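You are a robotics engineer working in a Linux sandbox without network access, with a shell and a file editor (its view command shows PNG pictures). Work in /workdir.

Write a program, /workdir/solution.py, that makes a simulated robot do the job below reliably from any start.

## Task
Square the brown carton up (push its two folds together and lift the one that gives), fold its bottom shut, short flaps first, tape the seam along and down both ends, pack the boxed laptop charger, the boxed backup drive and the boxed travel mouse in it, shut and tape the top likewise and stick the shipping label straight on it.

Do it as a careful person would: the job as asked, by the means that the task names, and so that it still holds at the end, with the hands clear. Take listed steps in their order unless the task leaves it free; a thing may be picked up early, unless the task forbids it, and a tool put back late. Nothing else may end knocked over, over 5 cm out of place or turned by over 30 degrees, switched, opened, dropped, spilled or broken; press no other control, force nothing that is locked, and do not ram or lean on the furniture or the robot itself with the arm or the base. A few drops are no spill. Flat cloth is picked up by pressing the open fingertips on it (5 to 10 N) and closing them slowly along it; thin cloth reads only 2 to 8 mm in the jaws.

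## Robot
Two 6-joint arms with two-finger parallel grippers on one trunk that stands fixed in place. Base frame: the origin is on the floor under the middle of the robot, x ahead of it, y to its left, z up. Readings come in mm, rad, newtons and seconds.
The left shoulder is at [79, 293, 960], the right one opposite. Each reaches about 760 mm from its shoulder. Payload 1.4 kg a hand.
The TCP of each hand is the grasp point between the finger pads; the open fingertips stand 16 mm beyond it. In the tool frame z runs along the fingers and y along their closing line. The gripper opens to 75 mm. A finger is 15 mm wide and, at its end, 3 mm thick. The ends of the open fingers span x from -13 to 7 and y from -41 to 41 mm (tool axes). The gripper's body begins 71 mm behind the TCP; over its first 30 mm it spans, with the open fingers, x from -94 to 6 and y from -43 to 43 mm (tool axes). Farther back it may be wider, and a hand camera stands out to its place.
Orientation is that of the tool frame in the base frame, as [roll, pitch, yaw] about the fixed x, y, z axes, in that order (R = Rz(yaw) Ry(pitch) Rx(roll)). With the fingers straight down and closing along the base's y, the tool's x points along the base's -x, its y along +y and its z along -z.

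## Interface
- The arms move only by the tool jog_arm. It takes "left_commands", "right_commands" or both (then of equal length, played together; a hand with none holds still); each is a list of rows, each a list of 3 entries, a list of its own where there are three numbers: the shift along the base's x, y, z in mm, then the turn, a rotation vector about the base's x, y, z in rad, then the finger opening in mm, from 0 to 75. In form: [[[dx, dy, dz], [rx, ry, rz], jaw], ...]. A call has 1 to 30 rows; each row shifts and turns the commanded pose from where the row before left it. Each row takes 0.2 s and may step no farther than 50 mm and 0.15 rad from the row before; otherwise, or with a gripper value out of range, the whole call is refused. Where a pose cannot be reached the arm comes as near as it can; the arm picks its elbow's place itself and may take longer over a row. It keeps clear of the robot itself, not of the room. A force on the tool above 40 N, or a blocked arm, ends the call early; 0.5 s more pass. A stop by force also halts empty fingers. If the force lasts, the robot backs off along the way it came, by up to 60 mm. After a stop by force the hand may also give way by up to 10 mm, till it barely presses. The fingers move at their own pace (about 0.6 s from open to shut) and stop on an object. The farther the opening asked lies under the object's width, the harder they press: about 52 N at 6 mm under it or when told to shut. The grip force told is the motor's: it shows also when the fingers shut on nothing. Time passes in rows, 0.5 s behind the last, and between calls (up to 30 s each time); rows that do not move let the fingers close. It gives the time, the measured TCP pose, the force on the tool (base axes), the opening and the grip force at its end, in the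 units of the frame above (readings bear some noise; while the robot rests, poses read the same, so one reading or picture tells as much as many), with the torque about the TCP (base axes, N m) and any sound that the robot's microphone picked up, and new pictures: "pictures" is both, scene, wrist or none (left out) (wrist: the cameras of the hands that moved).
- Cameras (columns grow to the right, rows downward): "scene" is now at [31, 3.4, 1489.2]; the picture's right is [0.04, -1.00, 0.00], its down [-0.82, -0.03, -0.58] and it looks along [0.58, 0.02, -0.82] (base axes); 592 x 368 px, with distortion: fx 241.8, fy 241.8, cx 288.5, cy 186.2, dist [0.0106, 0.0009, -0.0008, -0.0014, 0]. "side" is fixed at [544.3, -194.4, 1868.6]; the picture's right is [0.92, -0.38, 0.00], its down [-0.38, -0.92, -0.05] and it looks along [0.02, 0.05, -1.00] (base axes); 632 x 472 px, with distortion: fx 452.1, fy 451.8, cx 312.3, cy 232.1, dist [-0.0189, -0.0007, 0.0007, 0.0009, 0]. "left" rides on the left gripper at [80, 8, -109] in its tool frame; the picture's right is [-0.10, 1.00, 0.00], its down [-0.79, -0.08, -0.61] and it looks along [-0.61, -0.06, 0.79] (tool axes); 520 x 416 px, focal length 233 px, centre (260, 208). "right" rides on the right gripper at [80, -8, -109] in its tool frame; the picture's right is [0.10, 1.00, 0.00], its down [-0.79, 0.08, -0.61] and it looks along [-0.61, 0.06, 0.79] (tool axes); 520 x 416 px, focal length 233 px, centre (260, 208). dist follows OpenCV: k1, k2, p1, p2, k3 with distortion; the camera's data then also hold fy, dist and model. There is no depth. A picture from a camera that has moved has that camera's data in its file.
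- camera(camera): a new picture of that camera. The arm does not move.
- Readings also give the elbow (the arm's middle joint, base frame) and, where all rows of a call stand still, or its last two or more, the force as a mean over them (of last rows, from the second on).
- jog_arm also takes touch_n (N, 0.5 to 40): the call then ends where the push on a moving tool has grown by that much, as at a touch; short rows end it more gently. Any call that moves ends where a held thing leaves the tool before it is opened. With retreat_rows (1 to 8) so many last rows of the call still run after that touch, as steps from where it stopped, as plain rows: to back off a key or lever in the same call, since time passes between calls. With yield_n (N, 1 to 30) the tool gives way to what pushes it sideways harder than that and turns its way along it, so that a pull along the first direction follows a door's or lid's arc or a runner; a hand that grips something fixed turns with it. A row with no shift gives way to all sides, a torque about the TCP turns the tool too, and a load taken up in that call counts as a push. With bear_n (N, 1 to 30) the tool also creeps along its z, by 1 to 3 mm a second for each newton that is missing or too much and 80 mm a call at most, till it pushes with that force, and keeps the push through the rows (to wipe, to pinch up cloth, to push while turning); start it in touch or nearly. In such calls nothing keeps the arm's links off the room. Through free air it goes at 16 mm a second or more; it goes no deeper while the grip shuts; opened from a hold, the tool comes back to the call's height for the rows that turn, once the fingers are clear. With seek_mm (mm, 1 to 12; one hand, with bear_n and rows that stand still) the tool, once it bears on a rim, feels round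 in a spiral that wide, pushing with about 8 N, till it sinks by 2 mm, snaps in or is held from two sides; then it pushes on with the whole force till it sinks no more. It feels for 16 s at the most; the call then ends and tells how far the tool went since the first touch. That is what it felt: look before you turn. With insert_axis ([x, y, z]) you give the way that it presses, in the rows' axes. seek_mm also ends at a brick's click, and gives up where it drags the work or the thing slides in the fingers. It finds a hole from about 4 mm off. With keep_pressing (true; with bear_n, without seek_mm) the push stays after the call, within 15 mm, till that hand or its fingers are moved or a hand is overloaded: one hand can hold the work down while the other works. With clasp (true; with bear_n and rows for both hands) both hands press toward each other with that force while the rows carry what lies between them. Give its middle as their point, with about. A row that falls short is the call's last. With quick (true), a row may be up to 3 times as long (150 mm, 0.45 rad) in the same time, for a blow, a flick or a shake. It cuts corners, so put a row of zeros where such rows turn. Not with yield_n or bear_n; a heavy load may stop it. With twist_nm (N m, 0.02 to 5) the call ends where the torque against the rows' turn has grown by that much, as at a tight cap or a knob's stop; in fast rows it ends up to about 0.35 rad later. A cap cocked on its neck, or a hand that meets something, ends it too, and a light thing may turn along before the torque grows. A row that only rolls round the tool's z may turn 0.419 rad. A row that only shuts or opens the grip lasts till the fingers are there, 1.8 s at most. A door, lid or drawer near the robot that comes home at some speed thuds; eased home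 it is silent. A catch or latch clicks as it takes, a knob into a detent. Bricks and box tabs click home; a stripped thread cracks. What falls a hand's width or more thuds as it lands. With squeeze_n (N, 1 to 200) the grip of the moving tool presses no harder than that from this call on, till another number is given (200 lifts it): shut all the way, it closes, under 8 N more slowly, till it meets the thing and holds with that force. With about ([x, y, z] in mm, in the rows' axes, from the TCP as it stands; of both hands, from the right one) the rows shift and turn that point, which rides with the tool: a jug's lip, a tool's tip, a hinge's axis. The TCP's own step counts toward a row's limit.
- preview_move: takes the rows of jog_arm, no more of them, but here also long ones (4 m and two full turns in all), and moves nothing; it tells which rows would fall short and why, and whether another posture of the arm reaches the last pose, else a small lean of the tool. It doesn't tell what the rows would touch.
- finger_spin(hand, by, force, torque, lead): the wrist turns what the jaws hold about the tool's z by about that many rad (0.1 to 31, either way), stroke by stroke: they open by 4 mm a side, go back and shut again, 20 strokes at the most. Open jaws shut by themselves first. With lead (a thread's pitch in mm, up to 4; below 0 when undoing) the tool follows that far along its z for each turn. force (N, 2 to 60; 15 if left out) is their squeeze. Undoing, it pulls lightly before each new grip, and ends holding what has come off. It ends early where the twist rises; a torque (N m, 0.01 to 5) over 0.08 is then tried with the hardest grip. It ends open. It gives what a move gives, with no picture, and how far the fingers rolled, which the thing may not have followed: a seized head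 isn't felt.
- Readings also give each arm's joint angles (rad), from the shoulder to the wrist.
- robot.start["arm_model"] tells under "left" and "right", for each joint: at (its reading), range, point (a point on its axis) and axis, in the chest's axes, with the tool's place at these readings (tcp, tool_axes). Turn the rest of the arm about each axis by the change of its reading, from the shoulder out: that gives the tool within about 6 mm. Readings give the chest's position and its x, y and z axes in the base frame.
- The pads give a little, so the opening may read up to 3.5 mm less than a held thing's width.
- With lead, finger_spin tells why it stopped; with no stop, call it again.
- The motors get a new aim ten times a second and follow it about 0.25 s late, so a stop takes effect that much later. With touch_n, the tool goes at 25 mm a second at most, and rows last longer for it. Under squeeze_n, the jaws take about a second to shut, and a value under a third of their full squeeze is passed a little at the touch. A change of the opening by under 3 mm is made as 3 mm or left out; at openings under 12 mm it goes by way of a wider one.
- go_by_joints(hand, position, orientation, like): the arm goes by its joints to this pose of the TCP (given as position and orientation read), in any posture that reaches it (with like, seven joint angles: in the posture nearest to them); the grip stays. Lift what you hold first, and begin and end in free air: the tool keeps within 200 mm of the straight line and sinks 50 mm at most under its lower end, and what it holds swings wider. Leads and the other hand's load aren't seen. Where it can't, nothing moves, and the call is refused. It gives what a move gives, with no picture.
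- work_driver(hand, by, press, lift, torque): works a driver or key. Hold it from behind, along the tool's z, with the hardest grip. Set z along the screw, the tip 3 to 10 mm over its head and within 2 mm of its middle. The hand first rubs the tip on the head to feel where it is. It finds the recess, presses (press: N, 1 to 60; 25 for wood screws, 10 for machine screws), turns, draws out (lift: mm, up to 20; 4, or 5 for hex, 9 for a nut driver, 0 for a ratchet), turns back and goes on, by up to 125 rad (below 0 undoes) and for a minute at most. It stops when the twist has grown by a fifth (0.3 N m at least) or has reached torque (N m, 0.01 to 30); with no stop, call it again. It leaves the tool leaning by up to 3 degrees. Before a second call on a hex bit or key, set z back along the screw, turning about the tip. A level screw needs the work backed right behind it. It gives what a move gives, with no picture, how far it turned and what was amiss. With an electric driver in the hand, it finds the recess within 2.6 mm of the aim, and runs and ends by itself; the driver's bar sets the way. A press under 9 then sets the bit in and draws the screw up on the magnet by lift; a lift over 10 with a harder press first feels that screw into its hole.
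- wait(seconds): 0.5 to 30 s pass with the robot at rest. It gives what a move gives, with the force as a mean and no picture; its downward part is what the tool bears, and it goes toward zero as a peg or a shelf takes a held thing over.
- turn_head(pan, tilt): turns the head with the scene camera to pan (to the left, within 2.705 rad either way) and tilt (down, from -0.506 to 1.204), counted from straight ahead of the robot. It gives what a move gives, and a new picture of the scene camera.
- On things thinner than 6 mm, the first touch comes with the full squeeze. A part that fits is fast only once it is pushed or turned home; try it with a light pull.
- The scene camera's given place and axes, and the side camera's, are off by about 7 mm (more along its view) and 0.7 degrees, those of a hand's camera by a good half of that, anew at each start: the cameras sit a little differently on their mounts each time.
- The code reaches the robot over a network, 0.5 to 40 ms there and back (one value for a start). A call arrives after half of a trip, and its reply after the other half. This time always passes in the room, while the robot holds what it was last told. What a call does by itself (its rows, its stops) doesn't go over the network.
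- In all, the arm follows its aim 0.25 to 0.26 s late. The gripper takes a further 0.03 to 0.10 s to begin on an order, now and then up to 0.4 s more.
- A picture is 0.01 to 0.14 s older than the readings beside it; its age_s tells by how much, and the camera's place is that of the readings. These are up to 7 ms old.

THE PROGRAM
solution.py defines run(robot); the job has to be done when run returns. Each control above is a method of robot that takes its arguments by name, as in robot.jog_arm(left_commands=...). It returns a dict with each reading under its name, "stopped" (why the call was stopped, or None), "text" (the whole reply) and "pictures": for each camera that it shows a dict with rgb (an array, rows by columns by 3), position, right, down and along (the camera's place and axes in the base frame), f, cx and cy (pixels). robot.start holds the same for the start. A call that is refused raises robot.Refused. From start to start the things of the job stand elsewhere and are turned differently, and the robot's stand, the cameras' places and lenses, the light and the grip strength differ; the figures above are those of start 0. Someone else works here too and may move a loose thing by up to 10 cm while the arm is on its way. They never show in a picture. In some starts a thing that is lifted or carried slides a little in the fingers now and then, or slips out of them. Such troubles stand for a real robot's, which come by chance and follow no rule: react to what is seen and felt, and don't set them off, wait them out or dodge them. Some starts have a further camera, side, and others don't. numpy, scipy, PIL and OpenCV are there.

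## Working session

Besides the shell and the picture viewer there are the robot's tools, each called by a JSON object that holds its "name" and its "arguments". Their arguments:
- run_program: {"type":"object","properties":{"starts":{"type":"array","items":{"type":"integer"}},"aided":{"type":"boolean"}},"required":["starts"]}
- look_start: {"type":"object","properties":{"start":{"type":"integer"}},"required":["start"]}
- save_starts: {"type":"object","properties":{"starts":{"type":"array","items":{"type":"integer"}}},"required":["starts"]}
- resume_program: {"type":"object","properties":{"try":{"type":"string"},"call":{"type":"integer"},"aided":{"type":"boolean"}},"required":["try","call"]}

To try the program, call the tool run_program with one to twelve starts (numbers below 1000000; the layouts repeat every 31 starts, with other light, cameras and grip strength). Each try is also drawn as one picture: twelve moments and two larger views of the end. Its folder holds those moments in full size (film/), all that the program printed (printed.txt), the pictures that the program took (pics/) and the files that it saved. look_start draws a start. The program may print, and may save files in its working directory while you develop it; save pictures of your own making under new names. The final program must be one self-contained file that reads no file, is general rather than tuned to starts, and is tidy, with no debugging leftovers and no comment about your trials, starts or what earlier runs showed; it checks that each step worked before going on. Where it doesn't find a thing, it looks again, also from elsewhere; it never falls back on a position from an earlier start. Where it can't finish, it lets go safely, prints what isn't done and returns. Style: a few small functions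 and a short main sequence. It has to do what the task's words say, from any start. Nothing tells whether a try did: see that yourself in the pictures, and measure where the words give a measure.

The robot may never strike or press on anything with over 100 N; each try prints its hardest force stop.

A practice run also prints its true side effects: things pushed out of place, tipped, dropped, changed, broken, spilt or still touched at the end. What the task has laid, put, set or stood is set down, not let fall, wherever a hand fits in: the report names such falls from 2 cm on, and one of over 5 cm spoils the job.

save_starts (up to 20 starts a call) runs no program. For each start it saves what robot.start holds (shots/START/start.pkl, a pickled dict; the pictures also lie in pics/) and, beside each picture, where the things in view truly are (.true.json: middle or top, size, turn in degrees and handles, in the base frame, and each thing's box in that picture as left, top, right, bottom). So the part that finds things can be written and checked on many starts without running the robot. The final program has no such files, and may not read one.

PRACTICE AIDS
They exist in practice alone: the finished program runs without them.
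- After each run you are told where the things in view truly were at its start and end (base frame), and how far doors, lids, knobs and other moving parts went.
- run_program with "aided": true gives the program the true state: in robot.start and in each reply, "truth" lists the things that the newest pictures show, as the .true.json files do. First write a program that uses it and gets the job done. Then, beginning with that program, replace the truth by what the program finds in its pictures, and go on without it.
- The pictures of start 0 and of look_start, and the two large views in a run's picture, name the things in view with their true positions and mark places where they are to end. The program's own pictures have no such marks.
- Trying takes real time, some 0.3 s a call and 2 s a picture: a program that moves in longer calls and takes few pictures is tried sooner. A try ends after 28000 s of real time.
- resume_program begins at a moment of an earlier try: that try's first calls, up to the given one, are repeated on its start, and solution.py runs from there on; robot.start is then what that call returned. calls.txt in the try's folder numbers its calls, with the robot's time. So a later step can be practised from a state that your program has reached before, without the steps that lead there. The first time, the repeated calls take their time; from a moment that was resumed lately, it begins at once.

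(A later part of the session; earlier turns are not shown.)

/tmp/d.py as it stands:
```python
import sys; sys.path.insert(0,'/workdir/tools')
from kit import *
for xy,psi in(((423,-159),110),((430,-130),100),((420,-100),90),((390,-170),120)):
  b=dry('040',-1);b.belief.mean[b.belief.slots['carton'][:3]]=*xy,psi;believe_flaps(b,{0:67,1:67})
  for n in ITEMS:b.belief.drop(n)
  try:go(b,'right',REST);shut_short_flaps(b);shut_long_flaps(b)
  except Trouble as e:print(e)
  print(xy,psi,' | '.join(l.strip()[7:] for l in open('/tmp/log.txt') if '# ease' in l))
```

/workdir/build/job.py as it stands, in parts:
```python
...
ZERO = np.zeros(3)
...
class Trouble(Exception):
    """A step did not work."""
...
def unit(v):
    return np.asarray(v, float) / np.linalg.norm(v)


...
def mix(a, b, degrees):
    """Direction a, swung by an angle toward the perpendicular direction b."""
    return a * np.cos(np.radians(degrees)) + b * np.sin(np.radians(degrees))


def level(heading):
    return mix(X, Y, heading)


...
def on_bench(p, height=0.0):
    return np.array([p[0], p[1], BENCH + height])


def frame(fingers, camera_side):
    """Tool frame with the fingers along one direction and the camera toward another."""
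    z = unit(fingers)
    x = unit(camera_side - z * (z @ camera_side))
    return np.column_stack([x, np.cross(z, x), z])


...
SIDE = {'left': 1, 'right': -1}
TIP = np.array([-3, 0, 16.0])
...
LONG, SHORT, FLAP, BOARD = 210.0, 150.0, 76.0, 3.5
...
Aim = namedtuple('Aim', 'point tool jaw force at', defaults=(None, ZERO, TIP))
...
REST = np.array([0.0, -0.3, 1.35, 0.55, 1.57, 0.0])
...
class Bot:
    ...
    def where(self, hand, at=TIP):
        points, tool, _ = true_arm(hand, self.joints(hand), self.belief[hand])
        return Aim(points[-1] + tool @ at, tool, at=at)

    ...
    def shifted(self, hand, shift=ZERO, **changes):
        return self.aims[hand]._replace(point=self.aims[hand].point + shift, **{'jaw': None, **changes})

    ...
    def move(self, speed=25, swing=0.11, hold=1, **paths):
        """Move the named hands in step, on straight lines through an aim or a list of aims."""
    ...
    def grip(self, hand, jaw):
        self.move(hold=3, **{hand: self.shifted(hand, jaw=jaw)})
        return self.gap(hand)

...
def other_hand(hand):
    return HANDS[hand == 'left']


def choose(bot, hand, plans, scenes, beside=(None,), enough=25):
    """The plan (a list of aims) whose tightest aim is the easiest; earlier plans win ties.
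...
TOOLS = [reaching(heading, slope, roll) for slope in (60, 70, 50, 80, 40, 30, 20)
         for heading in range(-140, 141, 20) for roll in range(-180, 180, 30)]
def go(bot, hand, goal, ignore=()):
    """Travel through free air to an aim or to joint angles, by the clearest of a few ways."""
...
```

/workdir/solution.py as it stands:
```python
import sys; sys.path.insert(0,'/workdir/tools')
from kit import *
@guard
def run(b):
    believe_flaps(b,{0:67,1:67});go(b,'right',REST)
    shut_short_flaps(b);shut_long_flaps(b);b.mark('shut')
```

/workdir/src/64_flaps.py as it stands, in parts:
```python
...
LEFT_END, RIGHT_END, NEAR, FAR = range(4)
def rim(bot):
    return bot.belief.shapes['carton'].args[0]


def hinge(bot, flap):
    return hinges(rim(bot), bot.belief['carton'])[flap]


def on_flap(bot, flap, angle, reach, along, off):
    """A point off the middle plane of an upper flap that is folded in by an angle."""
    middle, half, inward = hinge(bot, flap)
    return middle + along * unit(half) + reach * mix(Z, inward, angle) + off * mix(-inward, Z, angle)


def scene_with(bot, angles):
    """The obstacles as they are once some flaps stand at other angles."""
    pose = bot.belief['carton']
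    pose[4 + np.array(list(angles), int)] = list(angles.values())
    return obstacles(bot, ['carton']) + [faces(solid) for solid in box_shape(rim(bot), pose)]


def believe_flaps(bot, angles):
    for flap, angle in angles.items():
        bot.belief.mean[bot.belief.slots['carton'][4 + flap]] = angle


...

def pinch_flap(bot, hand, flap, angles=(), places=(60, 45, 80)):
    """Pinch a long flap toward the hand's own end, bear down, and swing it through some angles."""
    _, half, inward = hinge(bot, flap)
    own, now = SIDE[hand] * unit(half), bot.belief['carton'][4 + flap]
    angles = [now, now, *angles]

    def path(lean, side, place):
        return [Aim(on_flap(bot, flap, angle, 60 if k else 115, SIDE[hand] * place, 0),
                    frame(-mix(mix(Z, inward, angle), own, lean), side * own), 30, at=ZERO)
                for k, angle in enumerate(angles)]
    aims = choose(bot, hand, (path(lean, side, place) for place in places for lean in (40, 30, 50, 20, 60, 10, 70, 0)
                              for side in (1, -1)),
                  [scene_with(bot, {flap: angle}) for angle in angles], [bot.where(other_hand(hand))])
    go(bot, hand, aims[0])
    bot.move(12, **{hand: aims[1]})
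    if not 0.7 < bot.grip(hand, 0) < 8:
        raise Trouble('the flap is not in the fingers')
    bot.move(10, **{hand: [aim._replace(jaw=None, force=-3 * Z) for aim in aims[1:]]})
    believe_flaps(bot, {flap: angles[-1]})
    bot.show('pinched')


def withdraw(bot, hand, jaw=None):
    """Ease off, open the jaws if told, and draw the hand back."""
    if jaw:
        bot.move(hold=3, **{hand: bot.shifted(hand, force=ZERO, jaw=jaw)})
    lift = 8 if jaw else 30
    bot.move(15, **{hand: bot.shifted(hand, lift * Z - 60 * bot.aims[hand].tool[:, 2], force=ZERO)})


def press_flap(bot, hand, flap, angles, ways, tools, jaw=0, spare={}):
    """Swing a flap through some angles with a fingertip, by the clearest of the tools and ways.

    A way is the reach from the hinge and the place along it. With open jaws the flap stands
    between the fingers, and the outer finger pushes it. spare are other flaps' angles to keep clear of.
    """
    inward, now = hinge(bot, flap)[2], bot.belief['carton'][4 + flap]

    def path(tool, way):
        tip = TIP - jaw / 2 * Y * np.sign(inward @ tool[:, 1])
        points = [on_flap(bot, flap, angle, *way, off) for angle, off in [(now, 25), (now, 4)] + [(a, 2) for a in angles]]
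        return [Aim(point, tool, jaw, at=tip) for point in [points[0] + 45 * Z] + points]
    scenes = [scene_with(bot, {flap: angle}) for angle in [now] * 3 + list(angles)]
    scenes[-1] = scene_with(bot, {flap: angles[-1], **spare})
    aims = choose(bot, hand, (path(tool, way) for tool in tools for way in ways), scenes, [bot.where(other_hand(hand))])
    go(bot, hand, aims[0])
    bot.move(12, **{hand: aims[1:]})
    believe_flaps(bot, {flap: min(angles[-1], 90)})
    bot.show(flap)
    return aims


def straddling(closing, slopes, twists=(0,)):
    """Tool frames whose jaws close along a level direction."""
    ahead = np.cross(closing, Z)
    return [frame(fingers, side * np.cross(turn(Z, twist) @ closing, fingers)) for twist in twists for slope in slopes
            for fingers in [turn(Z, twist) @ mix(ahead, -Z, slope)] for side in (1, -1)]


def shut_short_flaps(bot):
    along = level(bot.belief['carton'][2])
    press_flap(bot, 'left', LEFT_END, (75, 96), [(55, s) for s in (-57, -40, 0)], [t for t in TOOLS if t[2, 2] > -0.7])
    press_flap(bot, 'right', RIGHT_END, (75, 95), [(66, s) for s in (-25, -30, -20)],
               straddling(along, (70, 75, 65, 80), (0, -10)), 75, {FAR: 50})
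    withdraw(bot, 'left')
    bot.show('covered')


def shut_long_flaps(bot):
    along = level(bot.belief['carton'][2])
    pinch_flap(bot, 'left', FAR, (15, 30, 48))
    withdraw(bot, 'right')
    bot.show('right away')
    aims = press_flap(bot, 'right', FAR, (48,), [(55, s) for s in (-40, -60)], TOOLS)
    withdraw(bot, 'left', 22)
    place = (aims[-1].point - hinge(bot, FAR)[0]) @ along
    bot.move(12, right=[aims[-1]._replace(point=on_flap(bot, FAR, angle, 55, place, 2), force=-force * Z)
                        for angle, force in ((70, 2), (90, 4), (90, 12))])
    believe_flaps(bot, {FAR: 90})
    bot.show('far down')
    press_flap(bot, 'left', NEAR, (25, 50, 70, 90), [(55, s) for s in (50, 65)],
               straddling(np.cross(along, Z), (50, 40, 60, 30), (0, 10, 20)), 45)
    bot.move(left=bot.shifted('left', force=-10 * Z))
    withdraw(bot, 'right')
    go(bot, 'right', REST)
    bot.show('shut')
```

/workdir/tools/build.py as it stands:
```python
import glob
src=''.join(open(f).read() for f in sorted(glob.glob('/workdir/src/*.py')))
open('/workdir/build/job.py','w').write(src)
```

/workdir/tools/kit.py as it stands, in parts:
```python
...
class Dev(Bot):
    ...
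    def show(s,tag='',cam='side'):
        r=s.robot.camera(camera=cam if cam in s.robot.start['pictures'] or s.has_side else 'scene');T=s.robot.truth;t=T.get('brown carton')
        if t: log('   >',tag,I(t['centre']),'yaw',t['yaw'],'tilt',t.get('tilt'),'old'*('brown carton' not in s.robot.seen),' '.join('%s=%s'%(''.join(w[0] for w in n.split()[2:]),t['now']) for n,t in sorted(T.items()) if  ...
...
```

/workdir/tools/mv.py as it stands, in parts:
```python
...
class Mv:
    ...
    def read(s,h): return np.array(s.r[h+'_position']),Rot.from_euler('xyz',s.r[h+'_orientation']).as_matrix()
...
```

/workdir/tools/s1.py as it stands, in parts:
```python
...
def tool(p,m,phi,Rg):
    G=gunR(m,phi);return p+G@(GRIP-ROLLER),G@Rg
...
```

```bash
cd /workdir && python3 - <<'E'
s=open('src/64_flaps.py').read()
a=s.index("def press_flap");b=s.index("def straddling")
s=s[:a]+'''def flap_path(bot, hand, flap, angles, ways, tools, jaw=0, others={}, beside=None):
    """Aims that swing a flap through some angles with a fingertip, by the clearest of the tools and ways.

    A way is the reach from the hinge and the place along it. With open jaws the flap stands
    between the fingers, and the outer finger pushes it. The last aim also has to suit the angles
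    of other flaps, and an aim of the other hand, if these are given.
    """
    inward, now = hinge(bot, flap)[2], bot.belief['carton'][4 + flap]
    steps = [(now, 25, 45), (now, 25, 0), (now, 4, 0)] + [(angle, 2, 0) for angle in angles]

    def path(tool, way):
        tip = TIP - jaw / 2 * Y * np.sign(inward @ tool[:, 1])
        return [Aim(on_flap(bot, flap, angle, *way, off) + lift * Z, tool, jaw, at=tip) for angle, off, lift in steps]
    scenes = [scene_with(bot, {flap: step[0]}) for step in steps[:-1]] + [scene_with(bot, {flap: angles[-1], **others})]
    mate = bot.where(other_hand(hand))
    return choose(bot, hand, (path(tool, way) for tool in tools for way in ways), scenes,
                  [mate] * len(scenes[1:]) + [beside or mate])


def follow(bot, hand, aims):
    go(bot, hand, aims[0])
    bot.move(12, **{hand: aims[1:]})
    bot.show(hand)


'''+s[b:s.index("def shut_short_flaps")]+'''def shut_short_flaps(bot):
    along = level(bot.belief['carton'][2])
    follow(bot, 'left', flap_path(bot, 'left', LEFT_END, (75, 96), [(55, s) for s in (-57, -40, 0)],
                                  [tool for tool in TOOLS if tool[2, 2] > -0.7]))
    believe_flaps(bot, {LEFT_END: 90})
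    follow(bot, 'right', flap_path(bot, 'right', RIGHT_END, (75, 95), [(66, s) for s in (-25, -30, -20)],
                                   straddling(along, (70, 75, 65, 80), (0, -10)), 75, {FAR: 50}))
    believe_flaps(bot, {RIGHT_END: 90})
    withdraw(bot, 'left')
    bot.show('covered')


def shut_long_flaps(bot):
    along = level(bot.belief['carton'][2])
    pinch_flap(bot, 'left', FAR, (15, 30, 48))
    withdraw(bot, 'right')
    go(bot, 'right', REST)
    cover = partial(flap_path, bot, 'left', NEAR, (25, 50, 70, 90), [(55, s) for s in (50, 65)],
                    straddling(np.cross(along, Z), (50, 40, 60, 30), (0, 10, 20, -10)), 45, {FAR: 90})
    believe_flaps(bot, {FAR: 90})
    later = cover()[-1]
    believe_flaps(bot, {FAR: 48})
    aims = flap_path(bot, 'right', FAR, (70, 90), [(55, s) for s in (-50, -70)], TOOLS, beside=later)
    follow(bot, 'right', aims[:3])
    withdraw(bot, 'left', 22)
    bot.show('left away')
    bot.move(12, right=[*aims[3:], aims[-1]._replace(force=-10 * Z)])
    believe_flaps(bot, {FAR: 90})
    bot.show('far down')
    follow(bot, 'left', cover())
    believe_flaps(bot, {NEAR: 90})
    bot.move(left=bot.shifted('left', force=-10 * Z))
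    withdraw(bot, 'right')
    go(bot, 'right', REST)
    bot.show('shut')
'''
open('src/64_flaps.py','w').write(s)
E
python3 tools/build.py; time python3 /tmp/d.py
```

```text
(423, -159) 110 left 19 (-80, 40, -90) | right 6 (20, 65, 0) | left 10 (-70, 20, 0) | left 18 (-60, 40, 0) | right 25 (40, 70, 90) | left 18 (-60, 40, 0)
(430, -130) 100 left 25 (-80, 40, -90) | right 14 (10, 75, 0) | left 10 (-80, 20, 0) | left 18 (-70, 40, 0) | right 25 (60, 60, 120) | left 18 (-70, 40, 0)
(420, -100) 90 left 19 (-100, 40, -90) | right 6 (0, 65, 0) | left 10 (-90, 20, 0) | left 18 (-80, 40, 0) | right 25 (60, 60, 120) | left 18 (-80, 40, 0)
(390, -170) 120 left 25 (-60, 40, -90) | right 14 (30, 75, 0) | left 10 (-60, 20, 0) | left 18 (-50, 40, 0) | right 23 (40, 70, 90) | left 18 (-50, 40, 0)
real	0m16.453s
user	0m16.567s
sys	0m0.044s
```

{"name": "resume_program", "arguments": {"try": "040_start1", "call": 167, "aided": true}}

```text
start 1: the program ran to its end; ended at 411 s after 34 calls; force stops 0; side effects: carton left bottom is still touched; picture: runs/044_start1/film.png
truly, at the start (base frame, mm): brown carton middle [450.0, -115.0, 742.0], turned -90.0 degrees; boxed laptop charger middle [350.0, 186.0, 757.0], turned 62.0 degrees; brown carton inside top [410.0, -115.0, 818.0], turned -90.0 degrees; boxed backup drive middle [489.0, 132.0, 752.0], turned -122.0 degrees; boxed travel mouse middle [402.0, 323.0, 758.0], turned 32.0 degrees; shipping label middle [614.0, 120.0, 815.0], turned -90.0 degrees; brown carton left bottom flap middle [370.0, -85.0, 748.0], turned to 0.0 degrees (shut 90.0, open 0.0); brown carton front bottom flap middle [366.0, -115.0, 742.0], turned to 0.0 degrees (shut 90.0, open 0.0); brown carton left wall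 middle [450.0, -85.0, 748.0], turned to 2.0 degrees (shut 90.0, open 0.0); brown carton back bottom flap middle [366.0, -265.0, 751.0], turned to 0.0 degrees (shut 90.0, open 0.0); brown carton back wall middle [450.0, -265.0, 751.0], turned to 178.0 degrees (shut 90.0, open 0.0); brown carton left top flap middle [530.0, -85.0, 748.0], turned to 0.0 degrees (shut 90.0, open 0.0); brown carton front top flap middle [534.0, -115.0, 742.0], turned to 0.0 degrees (shut 90.0, open 0.0); brown carton back top flap middle [534.0, -265.0, 751.0], turned to 0.0 degrees (shut 90.0, open 0.0); label feeder middle [640.0, 120.0, 777.0], turned -90.0 degrees
truly, at the end (base frame, mm): brown carton middle [302.0, -149.0, 862.0], turned -96.0 degrees; boxed laptop charger middle [350.0, 186.0, 757.0], turned 62.0 degrees; brown carton inside top [379.0, -157.0, 902.0], turned -96.0 degrees; boxed backup drive middle [489.0, 132.0, 752.0], turned -122.0 degrees; boxed travel mouse middle [402.0, 323.0, 758.0], turned 32.0 degrees; shipping label middle [614.0, 120.0, 815.0], turned -90.0 degrees; brown carton left bottom flap middle [387.0, -83.0, 885.0], turned to 119.1 degrees (shut 90.0, open 0.0); brown carton left wall middle [390.0, -50.0, 861.0], turned to 90.2 degrees (shut 90.0, open 0.0); brown carton back bottom flap middle [439.0, -162.0, 942.0], turned to 25.1 degrees (shut 90.0, open 0.0); brown carton back wall middle [455.0, -164.0, 862.0], turned to 89.8 degrees (shut 90.0, open 0.0); brown carton front bottom flap middle [302.0, -148.0, 946.0], turned to -0.4 degrees (shut 90.0, open 0.0); brown carton left top flap middle [390.0, -51.0, 782.0], turned to 0.2 degrees (shut 90.0, open 0.0); brown carton right bottom flap middle [371.0, -225.0, 909.0], turned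 to 82.8 degrees (shut 90.0, open 0.0); brown carton back top flap middle [455.0, -165.0, 778.0], turned to 0.8 degrees (shut 90.0, open 0.0); brown carton front top flap middle [303.0, -149.0, 778.0], turned to 1.7 degrees (shut 90.0, open 0.0); brown carton right wall middle [367.0, -263.0, 863.0], turned to 90.2 degrees (shut 90.0, open 0.0)
truly, parts that move: brown carton left bottom flap turns from 90 (shut) to 0 (open) degrees: 0 at the start, 0 to 119.1 on the way, 119.1 at the end; brown carton front bottom flap turns from 90 (shut) to 0 (open) degrees: 0 at the start, -1.2 to 0.3 on the way, -0.4 at the end; brown carton left wall turns from 90 (shut) to 0 (open) degrees: 2 at the start, 2 to 90.2 on the way, 90.2 at the end; brown carton back bottom flap turns from 90 (shut) to 0 (open) degrees: 0 at the start, -0.2 to 47.3 on the way, 25.1 at the end; brown carton back wall turns from 90 (shut) to 0 (open) degrees: 178 at the start, 89.8 to 178 on the way, 89.8 at the end; brown carton left top flap turns from 90 (shut) to 0 (open) degrees: 0 at the start, 0 to 0.2 on the way, 0.2 at the end; brown carton front top flap turns from 90 (shut) to 0 (open) degrees: 0 at the start, -0.8 to 1.7 on the way, 1.7 at the end; brown carton back top flap turns from 90 (shut) to 0 (open) degrees: 0 at the start, -0.3 to 1.7 on the way, 0.8 at the end
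```

```bash
cd /workdir && tools/lg 70 | grep -vE "^go:|let_go|watch|hold_n" | tail -22; cat tools/s1.py tools/s2.py
```

```text
 # ease left 10 (-70, 20, 0)
pinch_fla:1060 371 l [468 -61 969] e [-2 0 2] [0 1 0] F [0 0 1] g30 
pinch_fla:1061 373 l [470 -60 968] e [0 1 1] [0 0 1] F [0 0 1] g2 
pinch_fla:1063 376 l [426 -76 951] e [-1 1 4] [-1 1 0] F [0 2 5] g2 
 > pinched [349 -180 861] yaw -70 tilt 90 bbf=46.7 lbf=95.5 lw=87.8 rbf=95.4 
withdraw:1073 378 r [391 -212 981] e [-1 0 -3] [0 0 0] F [1 0 0] g74 
 # ease left 18 (-60, 40, 0)
 # ease right 25 (40, 70, 90)
follow:1097 388 r [485 -213 946] e [1 3 -1] [1 -1 0] F [2 0 2] g0 
 > right [349 -179 861] yaw -70 tilt 90 bbf=47.3 lbf=84.7 lw=87.8 rbf=88.5 
withdraw:1071 390 l [425 -78 948] e [-3 -1 1] [0 0 0] F [-1 1 1] g22 
withdraw:1073 391 l [394 -31 971] e [0 -2 2] [-1 0 1] F [1 -1 -1] g21 
 > left away [323 -183 861] yaw -71 tilt 90 bbf=27.6 lbf=79.9 lw=87.7 rbf=88 
shut_long:1134 394 r [459 -226 901] e [-9 -4 -8] [-1 1 0] F [-2 -1 6] g0 
 > far down [282 -175 861] yaw -83 tilt 90 bbf=26.3 lbf=78.7 lw=87.4 rbf=88.2 
 # ease left 18 (-60, 40, 0)
follow:1097 402 l [383 -121 917] e [-2 -5 8] [-1 0 0] F [-2 0 3] g44 
 > left [305 -151 863] yaw -95 tilt 90 bbf=28.7 btf=1.7 lbf=87.7 lw=89.4 rbf=85.2 
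shut_long:1139 404 l [379 -111 900] e [-6 5 -9] [2 0 -1] F [0 -2 4] g44 
withdraw:1073 406 r [450 -235 990] e [-3 -1 -5] [-1 0 0] F [-1 0 -1] g0 
 > shut [302 -149 862] yaw -96 tilt 90 bbf=25.1 ftf=1.7 lbf=118.9 lw=90.2 rbf=82.8 
MARK shut call 201 t 411.1
import sys; sys.path.insert(0,'/workdir/tools')
from dev import *
Z=np.array([0,0,1.])
def gunR(m,phi):
    f=np.radians(phi);x=-np.cos(f)*Z+np.sin(f)*m;y=-np.sin(f)*Z-np.cos(f)*m
    return np.column_stack([x,y,np.cross(x,y)])
ROLLER=np.array([103,-60,0.]);GRIP=np.array([-106,-26.5,0])
def tool(p,m,phi,Rg):
    G=gunR(m,phi);return p+G@(GRIP-ROLLER),G@Rg
if __name__=='__main__':
  for h in['right','left']:
   for flip in(0,180):
    for t in(-20,0,20,35,50):
        Rg=ori(0,t,flip);row=[]
        for psi in range(0,360,20):
            m=np.array([np.cos(np.radians(psi)),np.sin(np.radians(psi)),0]);w=9
            for top in(831,906):
                C=np.array([450,-170,top])
                for s,dz,phi in[(-117,-45,5),(-117,12,5),(0,12,-10),(117,12,-45),(117,-45,-50),(117,-45,-38)]:
                    a,r=margin(h,*tool(C+s*m+dz*Z,m,phi,Rg));w=min(w,a if r>0 else r/100)
            row.append('%4d'%np.degrees(w))
        print(h[0],'%3d %3d'%(flip,t),''.join(row))
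  print('         ',''.join('%4d'%p for p in range(0,360,20)))
from mv import *
import itertools
def mg(h,w):
    a,r=margin(h,w.p,w.R);return min(np.degrees(a),r/2)
# states: half height, half depth at start
def lefts(c,psi,lam,a0,hs,off):
    e=yawR(psi)[:,0];f=np.cross(e,Z);l=rv(e*rad(a0))@f;R=frame(-e*np.cos(rad(lam))+l*np.sin(rad(lam)),l);out=[]
    for s in(0,.33,.66,1):
        a=s*np.pi/2;M=rv(e*a);p=np.r_[c,740+hs[0]*np.cos(a)+hs[1]*np.sin(a)+10*(0<s<1)]+M@(off[0]*Z+off[1]*f)
        out+=[T(p+(108.5+o)*e,M@R,44,at=(-7,0,16)) for o in((0,30) if s in(0,1) else(0,))]
    return out
for psi in(80,90,100,110):
  for c in((440,-130),(440,-170),(440,-210),(480,-130),(480,-170),(480,-210),(520,-170)):
    res=[]
    for lam,a0 in itertools.product((10,20,30,40),(0,15,30,45)):
        res.append((round(min(mg('left',w) for w in lefts(c,psi,lam,a0,(78.5,121.5),(25,0))+lefts(c,psi,lam,a0,(78.5,45),(25,0)))),lam,a0))
    print(psi,c,sorted(res)[::-1][:4],'|',[r for r in res if r[1:] in((40,30),(40,15),(30,30))])
```

```bash
cd /workdir && python3 - <<'E'
s=open('src/64_flaps.py').read()
a=s.index("def pinch_flap");b=s.index("def withdraw")
s=s[:a]+'''def pinch_flap(bot, hand, flap, angles=(), places=(85, 75, 60), shared=2):
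    """Pinch a long flap at the hand's own end and bear down; gives aims that swing it through some angles.

    The other hand stays where it is for the first few of the steps.
    """
    _, half, inward = hinge(bot, flap)
    own, now = SIDE[hand] * unit(half), bot.belief['carton'][4 + flap]
    angles = [now, now, *angles]

    def path(lean, side, place):
        aims = [Aim(on_flap(bot, flap, angle, 58, SIDE[hand] * place, 0),
                    frame(-mix(mix(Z, inward, angle), own, lean), side * own), 30, at=ZERO) for angle in angles]
        return [aims[0]._replace(point=aims[0].point - 65 * aims[0].tool[:, 2]), *aims[1:]]
    aims = choose(bot, hand, (path(lean, side, place) for place in places for lean in (70, 80, 60, 50, 40, 30, 20, 10, 0)
                              for side in (1, -1)), [scene_with(bot, {flap: angle}) for angle in angles],
                  [bot.where(other_hand(hand))] * shared + [None] * len(angles), 15)
    go(bot, hand, aims[0])
    bot.move(12, **{hand: aims[1]})
    if not 0.7 < bot.grip(hand, 0) < 8:
        raise Trouble('the flap is not in the fingers')
    bot.move(**{hand: bot.shifted(hand, force=-3 * Z)})
    return [aim._replace(jaw=None, force=-3 * Z) for aim in aims[2:]]


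'''+s[b:s.index("def shut_long_flaps")]+'''def shut_long_flaps(bot):
    for flap in (FAR, NEAR):
        aims = pinch_flap(bot, 'left', flap, (15, 30, 48, 66, 84, 62, 42), shared=5)
        bot.move(10, left=aims[:3])
        bot.show('pinched')
        if flap == FAR:
            withdraw(bot, 'right')
            go(bot, 'right', REST)
        bot.move(10, left=aims[3:5])
        bot.show('down')
        bot.move(10, left=aims[5:])
        believe_flaps(bot, {flap: 42})
        withdraw(bot, 'left', 30)
        bot.show('released')


def hold_long_flaps(bot, place):
    """Straddle both long flaps with the left hand and press them down."""
    along, angle = level(bot.belief['carton'][2]), bot.belief['carton'][6:].mean()
    seam = on_bench(bot.belief['carton'], rim(bot) + BOARD / 2) + place * along
    steps = [(angle, 90, 75), (angle, 45, 75), (60, 28, 56), (75, 14, 46), (90, 0, 44)]
    aims = choose(bot, 'left', ([Aim(seam + height * Z, tool, jaw) for _, height, jaw in steps]
                                for tool in straddling(np.cross(along, Z), (50, 40, 60, 30), (0, 10, -10))),
                  [scene_with(bot, {NEAR: step[0], FAR: step[0]}) for step in steps], [bot.where('right')])
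    follow(bot, 'left', aims + [aims[-1]._replace(force=-12 * Z)])
    believe_flaps(bot, {NEAR: 90, FAR: 90})
'''
s=s.replace("""    lift = 8 if jaw else 30
    bot.move(15, **{hand: bot.shifted(hand, lift * Z - 60""","""    lift = 0 if jaw else 30
    bot.move(15, **{hand: bot.shifted(hand, lift * Z - 60""")
open('src/64_flaps.py','w').write(s)
E
python3 tools/build.py; sed -i 's/shut_long_flaps(b)/shut_long_flaps(b);hold_long_flaps(b,60)/' /tmp/d.py solution.py; time python3 /tmp/d.py
```

```text
the left hand finds no room
(423, -159) 110 left 19 (-80, 40, -90) | right 6 (20, 65, 0) | left -4 (-70, 10, 0)
the left hand finds no room
(430, -130) 100 left 25 (-80, 40, -90) | right 14 (10, 75, 0) | left -4 (-80, 10, 0)
the left hand finds no room
(420, -100) 90 left 19 (-100, 40, -90) | right 6 (0, 65, 0) | left -4 (-90, 50, 180)
the left hand finds no room
(390, -170) 120 left 25 (-60, 40, -90) | right 14 (30, 75, 0) | left -4 (-60, 10, 0)
real	0m7.086s
user	0m7.182s
sys	0m0.059s
```

```bash
cd /workdir && python3 - <<'E'
s=open('src/64_flaps.py').read()
s=s.replace("""side * own), 30, at=ZERO) for angle in angles]
        return [aims[0]._replace(point=aims[0].point - 65 * aims[0].tool[:, 2]), *aims[1:]]""","""side * own), 0, at=ZERO) for angle in angles]
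        return [aims[0]._replace(point=aims[0].point - back * aims[0].tool[:, 2], jaw=30) for back in (65, 0)] + aims[2:]""")
s=s.replace("66, 84, 62, 42","66, 80, 62, 40").replace("{flap: 42}","{flap: 40}")
open('src/64_flaps.py','w').write(s)
E
python3 tools/build.py; time python3 /tmp/d.py
```

```text
the left hand finds no room
(423, -159) 110 left 19 (-80, 40, -90) | right 6 (20, 65, 0) | left -4 (-70, 20, 0)
the left hand finds no room
(430, -130) 100 left 25 (-80, 40, -90) | right 14 (10, 75, 0) | left -4 (-80, 20, 0)
the left hand finds no room
(420, -100) 90 left 19 (-100, 40, -90) | right 6 (0, 65, 0) | left -4 (-90, 20, 0)
the left hand finds no room
(390, -170) 120 left 25 (-60, 40, -90) | right 14 (30, 75, 0) | left -4 (-60, 20, 0)
real	0m7.061s
user	0m7.198s
sys	0m0.056s
```

```bash
cd /workdir && sed -i 's/side \* own), 0, at=ZERO) for angle in angles\]/side * own), 9, at=ZERO) for angle in angles]/' src/64_flaps.py && python3 tools/build.py; time python3 /tmp/d.py
```

```text
(423, -159) 110 left 19 (-80, 40, -90) | right 6 (20, 65, 0) | left 7 (-70, 10, 0) | left 11 (-70, 10, 1) | left 19 (-70, 50, 0)
(430, -130) 100 left 25 (-80, 40, -90) | right 14 (10, 75, 0) | left 7 (-80, 10, 0) | left 11 (-80, 10, 1) | left 19 (-80, 50, 0)
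(420, -100) 90 left 19 (-100, 40, -90) | right 6 (0, 65, 0) | left 7 (-90, 10, 0) | left 11 (-90, 10, 1) | left 19 (-90, 50, 0)
(390, -170) 120 left 25 (-60, 40, -90) | right 14 (30, 75, 0) | left 7 (-60, 10, 0) | left 11 (-60, 10, 1) | left 25 (-60, 60, 0)
real	0m8.241s
user	0m8.386s
sys	0m0.051s
```

{"name": "resume_program", "arguments": {"try": "040_start1", "call": 167, "aided": true}}

```text
start 1: the program ran to its end; ended at 416 s after 40 calls; force stops 0; side effects: carton front bottom is still touched; picture: runs/045_start1/film.png
truly, at the start (base frame, mm): brown carton middle [450.0, -115.0, 742.0], turned -90.0 degrees; boxed laptop charger middle [350.0, 186.0, 757.0], turned 62.0 degrees; brown carton inside top [410.0, -115.0, 818.0], turned -90.0 degrees; boxed backup drive middle [489.0, 132.0, 752.0], turned -122.0 degrees; boxed travel mouse middle [402.0, 323.0, 758.0], turned 32.0 degrees; shipping label middle [614.0, 120.0, 815.0], turned -90.0 degrees; brown carton left bottom flap middle [370.0, -85.0, 748.0], turned to 0.0 degrees (shut 90.0, open 0.0); brown carton front bottom flap middle [366.0, -115.0, 742.0], turned to 0.0 degrees (shut 90.0, open 0.0); brown carton left wall middle [450.0, -85.0, 748.0], turned to 2.0 degrees (shut 90.0, open 0.0); brown carton back bottom flap middle [366.0, -265.0, 751.0], turned to 0.0 degrees (shut 90.0, open 0.0); brown carton back wall middle [450.0, -265.0, 751.0], turned to 178.0 degrees (shut 90.0, open 0.0); brown carton left top flap middle [530.0, -85.0, 748.0], turned to 0.0 degrees (shut 90.0, open 0.0); brown carton front top flap middle [534.0, -115.0, 742.0], turned to 0.0 degrees (shut 90.0, open 0.0); brown carton back top flap middle [534.0, -265.0,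 751.0], turned to 0.0 degrees (shut 90.0, open 0.0); label feeder middle [640.0, 120.0, 777.0], turned -90.0 degrees
truly, at the end (base frame, mm): brown carton middle [375.0, -177.0, 861.0], turned -76.0 degrees; boxed laptop charger middle [350.0, 186.0, 757.0], turned 62.0 degrees; brown carton inside top [450.0, -158.0, 901.0], turned -76.0 degrees; boxed backup drive middle [489.0, 132.0, 752.0], turned -122.0 degrees; boxed travel mouse middle [402.0, 323.0, 758.0], turned 32.0 degrees; shipping label middle [614.0, 120.0, 815.0], turned -90.0 degrees; brown carton left bottom flap middle [433.0, -93.0, 904.0], turned to 88.1 degrees (shut 90.0, open 0.0); brown carton front bottom flap middle [406.0, -170.0, 929.0], turned to 55.2 degrees (shut 90.0, open 0.0); brown carton left wall middle [424.0, -56.0, 861.0], turned to 88.8 degrees (shut 90.0, open 0.0); brown carton back bottom flap middle [507.0, -147.0, 940.0], turned to 29.1 degrees (shut 90.0, open 0.0); brown carton right bottom flap middle [467.0, -226.0, 905.0], turned to 86.6 degrees (shut 90.0, open 0.0); brown carton back wall middle [525.0, -143.0, 861.0], turned to 91.2 degrees (shut 90.0, open 0.0); brown carton left top flap middle [424.0, -56.0, 782.0], turned to 0.2 degrees (shut 90.0, open 0.0); brown carton front top flap middle [375.0, -177.0, 778.0], turned to -0.3 degrees (shut 90.0, open 0.0); brown carton right wall middle [476.0, -264.0, 861.0], turned to 88.8 degrees (shut 90.0, open 0.0); brown carton back top flap middle [524.0, -143.0, 778.0], turned to 1.2 degrees (shut 90.0, open 0.0)
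truly, parts that move: brown carton left bottom flap turns from 90 (shut) to 0 (open) degrees: 0 at the start, 0 to 95.7 on the way, 88.1 at the end; brown carton front bottom flap turns from 90 (shut) to 0 (open) degrees: 0 at the start, -1.2 to 78.1 on the way, 55.2 at the end; brown carton left wall turns from 90 (shut) to 0 (open) degrees: 2 at the start, 2 to 89.8 on the way, 88.8 at the end; brown carton back bottom flap turns from 90 (shut) to 0 (open) degrees: 0 at the start, 0 to 78.7 on the way, 29.1 at the end; brown carton back wall turns from 90 (shut) to 0 (open) degrees: 178 at the start, 90.2 to 178 on the way, 91.2 at the end; brown carton left top flap turns from 90 (shut) to 0 (open) degrees: 0 at the start, 0 to 0.2 on the way, 0.2 at the end; brown carton front top flap turns from 90 (shut) to 0 (open) degrees: 0 at the start, -0.7 to 1 on the way, -0.3 at the end; brown carton back top flap turns from 90 (shut) to 0 (open) degrees: 0 at the start, 0 to 2.4 on the way, 1.2 at the end
```

```bash
cd /workdir && tools/lg 70 | grep -vE "^go:|let_go|watch|hold_n" | tail -34
```

```text
 # ease right 6 (20, 65, 0)
follow:1099 362 r [410 -206 900] e [-7 -2 1] [-1 1 1] F [0 -1 5] g74 
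 > right [350 -178 861] yaw -71 tilt 90 lbf=95.5 lw=87.4 rbf=95.5 
withdraw:1075 364 l [342 -83 964] e [2 -1 -4] [1 0 1] F [0 0 0] g0 
 > covered [350 -178 861] yaw -71 tilt 90 lbf=95.4 lw=87.4 rbf=95.4 
 # ease left 7 (-70, 10, 0)
pinch_fla:1063 371 l [465 -56 964] e [-4 1 -1] [0 0 0] F [-1 2 -1] g30 
pinch_fla:1064 372 l [467 -55 965] e [-1 1 0] [0 0 0] F [-1 2 0] g2 
pinch_fla:1066 373 l [467 -55 965] e [-1 2 0] [0 -1 0] F [-1 2 3] g2 
shut_long:1125 376 l [426 -70 948] e [-1 1 2] [-1 1 0] F [-1 3 5] g2 
 > pinched [349 -179 861] yaw -70 tilt 90 bbf=46.5 lbf=95.7 lw=87.4 rbf=95.4 
withdraw:1075 378 r [392 -211 981] e [0 1 -3] [0 0 1] F [1 0 0] g74 
shut_long:1130 383 l [412 -77 919] e [-2 -1 2] [-1 1 0] F [0 0 4] g2 
 > down [349 -180 861] yaw -71 tilt 90 bbf=78.7 lbf=88.5 lw=87.4 rbf=89.4 
shut_long:1132 385 l [433 -70 950] e [0 -1 -2] [1 -2 0] F [-1 1 2] g2 
withdraw:1073 386 l [431 -71 948] e [-2 -2 -3] [0 -1 0] F [0 0 -1] g30 
withdraw:1075 388 l [404 -16 953] e [-2 0 -7] [1 1 1] F [0 -1 -2] g30 
 > released [351 -181 861] yaw -71 tilt 90 bbf=37.6 lbf=82.5 lw=87.4 rbf=88.4 
 # ease left 11 (-70, 10, 1)
pinch_fla:1063 393 l [320 -100 963] e [-1 1 -2] [1 0 0] F [-1 2 0] g30 
pinch_fla:1064 394 l [321 -101 964] e [1 0 -1] [1 0 0] F [-1 2 0] g2 
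pinch_fla:1066 395 l [321 -101 963] e [1 1 -2] [1 0 0] F [-1 3 6] g2 
shut_long:1125 398 l [362 -88 946] e [0 -1 0] [0 -3 0] F [0 0 3] g2 
 > pinched [354 -186 864] yaw -70 tilt 90 bbf=29.1 btf=2.3 fbf=44.9 lbf=86.6 lw=89.8 rbf=86.3 
shut_long:1130 400 l [376 -84 917] e [1 -2 0] [0 -2 1] F [0 0 4] g2 
 > down [356 -186 863] yaw -69 tilt 90 bbf=29.1 btf=1.7 fbf=78.1 lbf=89.2 lw=88.5 rbf=88.6 
shut_long:1132 402 l [353 -90 948] e [-3 -1 -4] [0 1 0] F [1 0 1] g2 
withdraw:1073 403 l [353 -89 945] e [-3 0 -6] [1 1 0] F [1 0 -1] g30 
withdraw:1075 405 l [343 -32 959] e [1 -1 0] [0 0 1] F [2 -1 0] g30 
 > released [348 -184 861] yaw -70 tilt 90 bbf=29.1 fbf=38 lbf=88.4 lw=87.5 rbf=88.1 
 # ease left 19 (-70, 50, 0)
follow:1099 415 l [401 -111 922] e [-2 -8 13] [-3 0 -1] F [0 5 23] g44 
 > left [375 -177 861] yaw -76 tilt 90 bbf=29.1 fbf=55.2 lbf=88.1 lw=88.8 rbf=86.6 
MARK shut call 207 t 415.6
```

```bash
cd /workdir && python3 - <<'E'
s=open('src/64_flaps.py').read()
s=s[:s.index("def shut_long_flaps")]+'''def shut_long_flaps(bot):
    along = level(bot.belief['carton'][2])
    aims = pinch_flap(bot, 'left', FAR, (15, 30, 48, 64, 78), shared=5)
    bot.move(10, left=aims[:3])
    withdraw(bot, 'right')
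    go(bot, 'right', REST)
    bot.move(10, left=aims[3:])
    cover = partial(flap_path, bot, 'left', NEAR, (25, 50, 70, 90), [(55, s) for s in (50, 65)],
                    straddling(np.cross(along, Z), (50, 40, 60, 30), (0, 10, 20, -10)), 45)
    believe_flaps(bot, {FAR: 90})
    later = cover()[-1]
    believe_flaps(bot, {FAR: 78})
    aims = flap_path(bot, 'right', FAR, (80, 90), [(55, s) for s in (-35, -55)], TOOLS, beside=later)
    follow(bot, 'right', aims[:-1])
    withdraw(bot, 'left', 14)
    bot.show('left away')
    bot.move(12, right=[aims[-1], aims[-1]._replace(force=-14 * Z)])
    believe_flaps(bot, {FAR: 90})
    bot.show('far down')
    follow(bot, 'left', cover())
    believe_flaps(bot, {NEAR: 90})
    bot.move(left=bot.shifted('left', force=-12 * Z))
    withdraw(bot, 'right')
    go(bot, 'right', REST)
    bot.show('shut')
'''
open('src/64_flaps.py','w').write(s)
E
python3 tools/build.py; sed -i 's/;hold_long_flaps(b,60)//' /tmp/d.py solution.py; time python3 /tmp/d.py
```

```text
(423, -159) 110 left 19 (-80, 40, -90) | right 6 (20, 65, 0) | left 11 (-70, 10, 0) | left 18 (-60, 40, 0) | right 25 (80, 60, 0) | left 18 (-60, 40, 0)
(430, -130) 100 left 25 (-80, 40, -90) | right 14 (10, 75, 0) | left 11 (-80, 10, 0) | left 18 (-70, 40, 0) | right 25 (60, 60, 0) | left 18 (-70, 40, 0)
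(420, -100) 90 left 19 (-100, 40, -90) | right 6 (0, 65, 0) | left 11 (-90, 10, 0) | left 18 (-80, 40, 0) | right 25 (60, 60, 0) | left 18 (-80, 40, 0)
(390, -170) 120 left 25 (-60, 40, -90) | right 14 (30, 75, 0) | left 11 (-60, 10, 0) | left 18 (-50, 40, 0) | right 25 (80, 60, 0) | left 18 (-50, 40, 0)
real	0m15.840s
user	0m15.896s
sys	0m0.051s
```

{"name": "resume_program", "arguments": {"try": "040_start1", "call": 167, "aided": true}}

```text
start 1: the program ran to its end; ended at 416 s after 34 calls; force stops 0; side effects: carton is still touched; carton left bottom is still touched; carton front bottom is still touched; picture: runs/046_start1/film.png
truly, at the start (base frame, mm): brown carton middle [450.0, -115.0, 742.0], turned -90.0 degrees; boxed laptop charger middle [350.0, 186.0, 757.0], turned 62.0 degrees; brown carton inside top [410.0, -115.0, 818.0], turned -90.0 degrees; boxed backup drive middle [489.0, 132.0, 752.0], turned -122.0 degrees; boxed travel mouse middle [402.0, 323.0, 758.0], turned 32.0 degrees; shipping label middle [614.0, 120.0, 815.0], turned -90.0 degrees; brown carton left bottom flap middle [370.0, -85.0, 748.0], turned to 0.0 degrees (shut 90.0, open 0.0); brown carton front bottom flap middle [366.0, -115.0, 742.0], turned to 0.0 degrees (shut 90.0, open 0.0); brown carton left wall middle [450.0, -85.0, 748.0], turned to 2.0 degrees (shut 90.0, open 0.0); brown carton back bottom flap middle [366.0, -265.0, 751.0], turned to 0.0 degrees (shut 90.0, open 0.0); brown carton back wall middle [450.0, -265.0, 751.0], turned to 178.0 degrees (shut 90.0, open 0.0); brown carton left top flap middle [530.0, -85.0, 748.0], turned to 0.0 degrees (shut 90.0, open 0.0); brown carton front top flap middle [534.0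, -115.0, 742.0], turned to 0.0 degrees (shut 90.0, open 0.0); brown carton back top flap middle [534.0, -265.0, 751.0], turned to 0.0 degrees (shut 90.0, open 0.0); label feeder middle [640.0, 120.0, 777.0], turned -90.0 degrees
truly, at the end (base frame, mm): brown carton middle [392.0, -167.0, 861.0], turned -71.0 degrees; boxed laptop charger middle [350.0, 186.0, 757.0], turned 62.0 degrees; brown carton inside top [464.0, -142.0, 901.0], turned -71.0 degrees; boxed backup drive middle [489.0, 132.0, 752.0], turned -122.0 degrees; boxed travel mouse middle [402.0, 323.0, 758.0], turned 32.0 degrees; shipping label middle [614.0, 120.0, 815.0], turned -90.0 degrees; brown carton left bottom flap middle [440.0, -76.0, 887.0], turned to 115.3 degrees (shut 90.0, open 0.0); brown carton left wall middle [430.0, -43.0, 861.0], turned to 88.1 degrees (shut 90.0, open 0.0); brown carton front bottom flap middle [392.0, -167.0, 945.0], turned to 0.7 degrees (shut 90.0, open 0.0); brown carton back bottom flap middle [510.0, -131.0, 930.0], turned to 52.7 degrees (shut 90.0, open 0.0); brown carton left top flap middle [430.0, -43.0, 782.0], turned to 0.2 degrees (shut 90.0, open 0.0); brown carton front top flap middle [391.0, -168.0, 778.0], turned to -1.9 degrees (shut 90.0, open 0.0); brown carton right bottom flap middle [489.0, -208.0, 904.0], turned to 88.5 degrees (shut 90.0, open 0.0); brown carton back wall middle [538.0, -121.0, 862.0], turned to 91.9 degrees (shut 90.0, open 0.0); brown carton right wall middle [501.0, -245.0, 862.0], turned to 88.1 degrees (shut 90.0, open 0.0); brown carton back top flap middle [537.0, -121.0, 778.0], turned to 1.7 degrees (shut 90.0, open 0.0)
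truly, parts that move: brown carton left bottom flap turns from 90 (shut) to 0 (open) degrees: 0 at the start, 0 to 115.5 on the way, 115.3 at the end; brown carton front bottom flap turns from 90 (shut) to 0 (open) degrees: 0 at the start, -1.2 to 8 on the way, 0.7 at the end; brown carton left wall turns from 90 (shut) to 0 (open) degrees: 2 at the start, 2 to 88.1 on the way, 88.1 at the end; brown carton back bottom flap turns from 90 (shut) to 0 (open) degrees: 0 at the start, 0 to 90.3 on the way, 52.7 at the end; brown carton back wall turns from 90 (shut) to 0 (open) degrees: 178 at the start, 91.9 to 178 on the way, 91.9 at the end; brown carton left top flap turns from 90 (shut) to 0 (open) degrees: 0 at the start, 0 to 0.2 on the way, 0.2 at the end; brown carton front top flap turns from 90 (shut) to 0 (open) degrees: 0 at the start, -1.9 to 0.6 on the way, -1.9 at the end; brown carton back top flap turns from 90 (shut) to 0 (open) degrees: 0 at the start, 0 to 14.4 on the way, 1.7 at the end
```

```bash
cd /workdir && tools/lg 70 | grep -vE "^go:|let_go|watch|hold_n" | tail -19
```

```text
shut_long:1125 376 l [427 -70 948] e [-1 1 2] [-1 1 1] F [1 2 4] g2 
withdraw:1075 378 r [397 -210 981] e [0 1 -3] [0 0 1] F [1 0 0] g74 
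shut_long:1128 383 l [414 -77 921] e [-1 -1 2] [-1 1 0] F [0 0 4] g2 
 # ease left 18 (-60, 40, 0)
 # ease right 25 (80, 60, 0)
follow:1099 391 r [451 -188 924] e [-7 0 6] [0 1 0] F [0 -2 11] g0 
 > right [349 -180 861] yaw -71 tilt 90 bbf=78.8 lbf=88.5 lw=87.4 rbf=89.4 
withdraw:1073 392 l [414 -77 924] e [-1 -1 5] [0 -1 0] F [0 1 1] g14 
withdraw:1075 394 l [384 -26 915] e [-1 -2 -6] [1 0 0] F [1 -1 -2] g14 !!0
 > left away [350 -179 861] yaw -70 tilt 90 bbf=80.4 lbf=88.7 lw=87.4 rbf=89.5 
shut_long:1138 396 r [452 -188 910] e [-5 1 1] [0 1 0] F [-2 -1 20] g0 
 > far down [351 -179 861] yaw -70 tilt 90 bbf=90.3 btf=1.7 lbf=90 lw=87.4 rbf=90 
 # ease left 18 (-60, 40, 0)
follow:1099 407 l [366 -132 926] e [-19 -16 17] [-4 3 -3] F [-7 3 12] g45 
 > left [372 -170 861] yaw -73 tilt 91 bbf=90.3 btf=13.7 fbf=8 lbf=90 lw=87.7 rbf=90 
shut_long:1143 408 l [366 -130 922] e [-19 -14 13] [-4 2 -3] F [-6 3 22] g46 
withdraw:1075 410 r [449 -219 987] e [-2 -1 -3] [-1 0 0] F [-1 0 0] g0 
 > shut [392 -167 861] yaw -71 tilt 90 bbf=52.7 btf=1.7 ftf=-1.9 lbf=115.3 lw=88.1 rbf=88.5 
MARK shut call 201 t 415.9
```

```bash
cd /workdir && python3 - <<'E'
s=open('src/64_flaps.py').read()
s=s.replace("""NEAR, (25, 50, 70, 90), [(55, s) for s in (50, 65)],""","""NEAR, (55, 72, 90), [(55, s) for s in (50, 65)],""")
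s=s.replace("""    believe_flaps(bot, {FAR: 90})
    later = cover()[-1]
    believe_flaps(bot, {FAR: 78})""","""    believe_flaps(bot, {FAR: 90})
    later = cover()[-1]
    believe_flaps(bot, {FAR: 78})""")
s=s.replace("""    follow(bot, 'left', cover())
""","""    bot.move(10, left=pinch_flap(bot, 'left', NEAR, (15, 30, 48, 64, 78, 60, 40), shared=9))
    believe_flaps(bot, {NEAR: 38})
    withdraw(bot, 'left', 30)
    bot.show('released')
    follow(bot, 'left', cover())
""").replace("force=-14 * Z","force=-8 * Z")
open('src/64_flaps.py','w').write(s)
E
python3 tools/build.py; time python3 /tmp/d.py
```

```text
(423, -159) 110 left 19 (-80, 40, -90) | right 6 (20, 65, 0) | left 11 (-70, 10, 0) | left 18 (-60, 40, 0) | right 25 (80, 60, 0) | left 14 (-70, 10, 1) | left 25 (-70, 50, 0)
(430, -130) 100 left 25 (-80, 40, -90) | right 14 (10, 75, 0) | left 11 (-80, 10, 0) | left 18 (-70, 40, 0) | right 25 (60, 60, 0) | left 14 (-80, 10, 1) | left 25 (-80, 50, 0)
(420, -100) 90 left 19 (-100, 40, -90) | right 6 (0, 65, 0) | left 11 (-90, 10, 0) | left 18 (-80, 40, 0) | right 25 (60, 60, 0) | left 14 (-90, 10, 1) | left 25 (-90, 50, 0)
(390, -170) 120 left 25 (-60, 40, -90) | right 14 (30, 75, 0) | left 11 (-60, 10, 0) | left 18 (-50, 40, 0) | right 25 (80, 60, 0) | left 14 (-60, 10, 1) | left 25 (-60, 50, 0)
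real	0m17.164s
user	0m17.057s
sys	0m0.089s
```

{"name": "resume_program", "arguments": {"try": "040_start1", "call": 167, "aided": true}}

```text
start 1: the program ran to its end; ended at 429 s after 41 calls; force stops 0; side effects: carton back bottom is still touched; carton front bottom is still touched; picture: runs/047_start1/film.png
truly, at the start (base frame, mm): brown carton middle [450.0, -115.0, 742.0], turned -90.0 degrees; boxed laptop charger middle [350.0, 186.0, 757.0], turned 62.0 degrees; brown carton inside top [410.0, -115.0, 818.0], turned -90.0 degrees; boxed backup drive middle [489.0, 132.0, 752.0], turned -122.0 degrees; boxed travel mouse middle [402.0, 323.0, 758.0], turned 32.0 degrees; shipping label middle [614.0, 120.0, 815.0], turned -90.0 degrees; brown carton left bottom flap middle [370.0, -85.0, 748.0], turned to 0.0 degrees (shut 90.0, open 0.0); brown carton front bottom flap middle [366.0, -115.0, 742.0], turned to 0.0 degrees (shut 90.0, open 0.0); brown carton left wall middle [450.0, -85.0, 748.0], turned to 2.0 degrees (shut 90.0, open 0.0); brown carton back bottom flap middle [366.0, -265.0, 751.0], turned to 0.0 degrees (shut 90.0, open 0.0); brown carton back wall middle [450.0, -265.0, 751.0], turned to 178.0 degrees (shut 90.0, open 0.0); brown carton left top flap middle [530.0, -85.0, 748.0], turned to 0.0 degrees (shut 90.0, open 0.0); brown carton front top flap middle [534.0, -115.0, 742.0], turned to 0.0 degrees (shut 90.0, open 0.0); brown carton back top flap middle [534.0, -265.0, 751.0], turned to 0.0 degrees (shut 90.0, open 0.0); label feeder middle [640.0, 120.0, 777.0], turned -90.0 degrees
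truly, at the end (base frame, mm): brown carton middle [358.0, -177.0, 861.0], turned -70.0 degrees; boxed laptop charger middle [350.0, 186.0, 757.0], turned 62.0 degrees; brown carton inside top [430.0, -152.0, 901.0], turned -70.0 degrees; boxed backup drive middle [489.0, 132.0, 752.0], turned -122.0 degrees; boxed travel mouse middle [402.0, 323.0, 758.0], turned 32.0 degrees; shipping label middle [614.0, 120.0, 815.0], turned -90.0 degrees; brown carton left bottom flap middle [407.0, -90.0, 903.0], turned to 90.0 degrees (shut 90.0, open 0.0); brown carton left wall middle [395.0, -53.0, 861.0], turned to 87.9 degrees (shut 90.0, open 0.0); brown carton front bottom flap middle [394.0, -165.0, 907.0], turned to 90.3 degrees (shut 90.0, open 0.0); brown carton back bottom flap middle [469.0, -143.0, 907.0], turned to 90.3 degrees (shut 90.0, open 0.0); brown carton back wall middle [504.0, -131.0, 861.0], turned to 92.1 degrees (shut 90.0, open 0.0); brown carton left top flap middle [395.0, -54.0, 781.0], turned to 0.2 degrees (shut 90.0, open 0.0); brown carton right bottom flap middle [456.0, -218.0, 903.0], turned to 90.0 degrees (shut 90.0, open 0.0); brown carton front top flap middle [355.0, -179.0, 778.0], turned to -4.9 degrees (shut 90.0, open 0.0); brown carton back top flap middle [500.0, -132.0, 778.0], turned to 6.7 degrees (shut 90.0, open 0.0); brown carton right wall middle [467.0, -255.0, 861.0], turned to 87.9 degrees (shut 90.0, open 0.0)
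truly, parts that move: brown carton left bottom flap turns from 90 (shut) to 0 (open) degrees: 0 at the start, 0 to 95.4 on the way, 90 at the end; brown carton front bottom flap turns from 90 (shut) to 0 (open) degrees: 0 at the start, -1.2 to 90.3 on the way, 90.3 at the end; brown carton left wall turns from 90 (shut) to 0 (open) degrees: 2 at the start, 2 to 88 on the way, 87.9 at the end; brown carton back bottom flap turns from 90 (shut) to 0 (open) degrees: 0 at the start, 0 to 90.3 on the way, 90.3 at the end; brown carton back wall turns from 90 (shut) to 0 (open) degrees: 178 at the start, 92 to 178 on the way, 92.1 at the end; brown carton left top flap turns from 90 (shut) to 0 (open) degrees: 0 at the start, 0 to 0.2 on the way, 0.2 at the end; brown carton front top flap turns from 90 (shut) to 0 (open) degrees: 0 at the start, -4.9 to 0.6 on the way, -4.9 at the end; brown carton back top flap turns from 90 (shut) to 0 (open) degrees: 0 at the start, 0 to 6.7 on the way, 6.7 at the end
```

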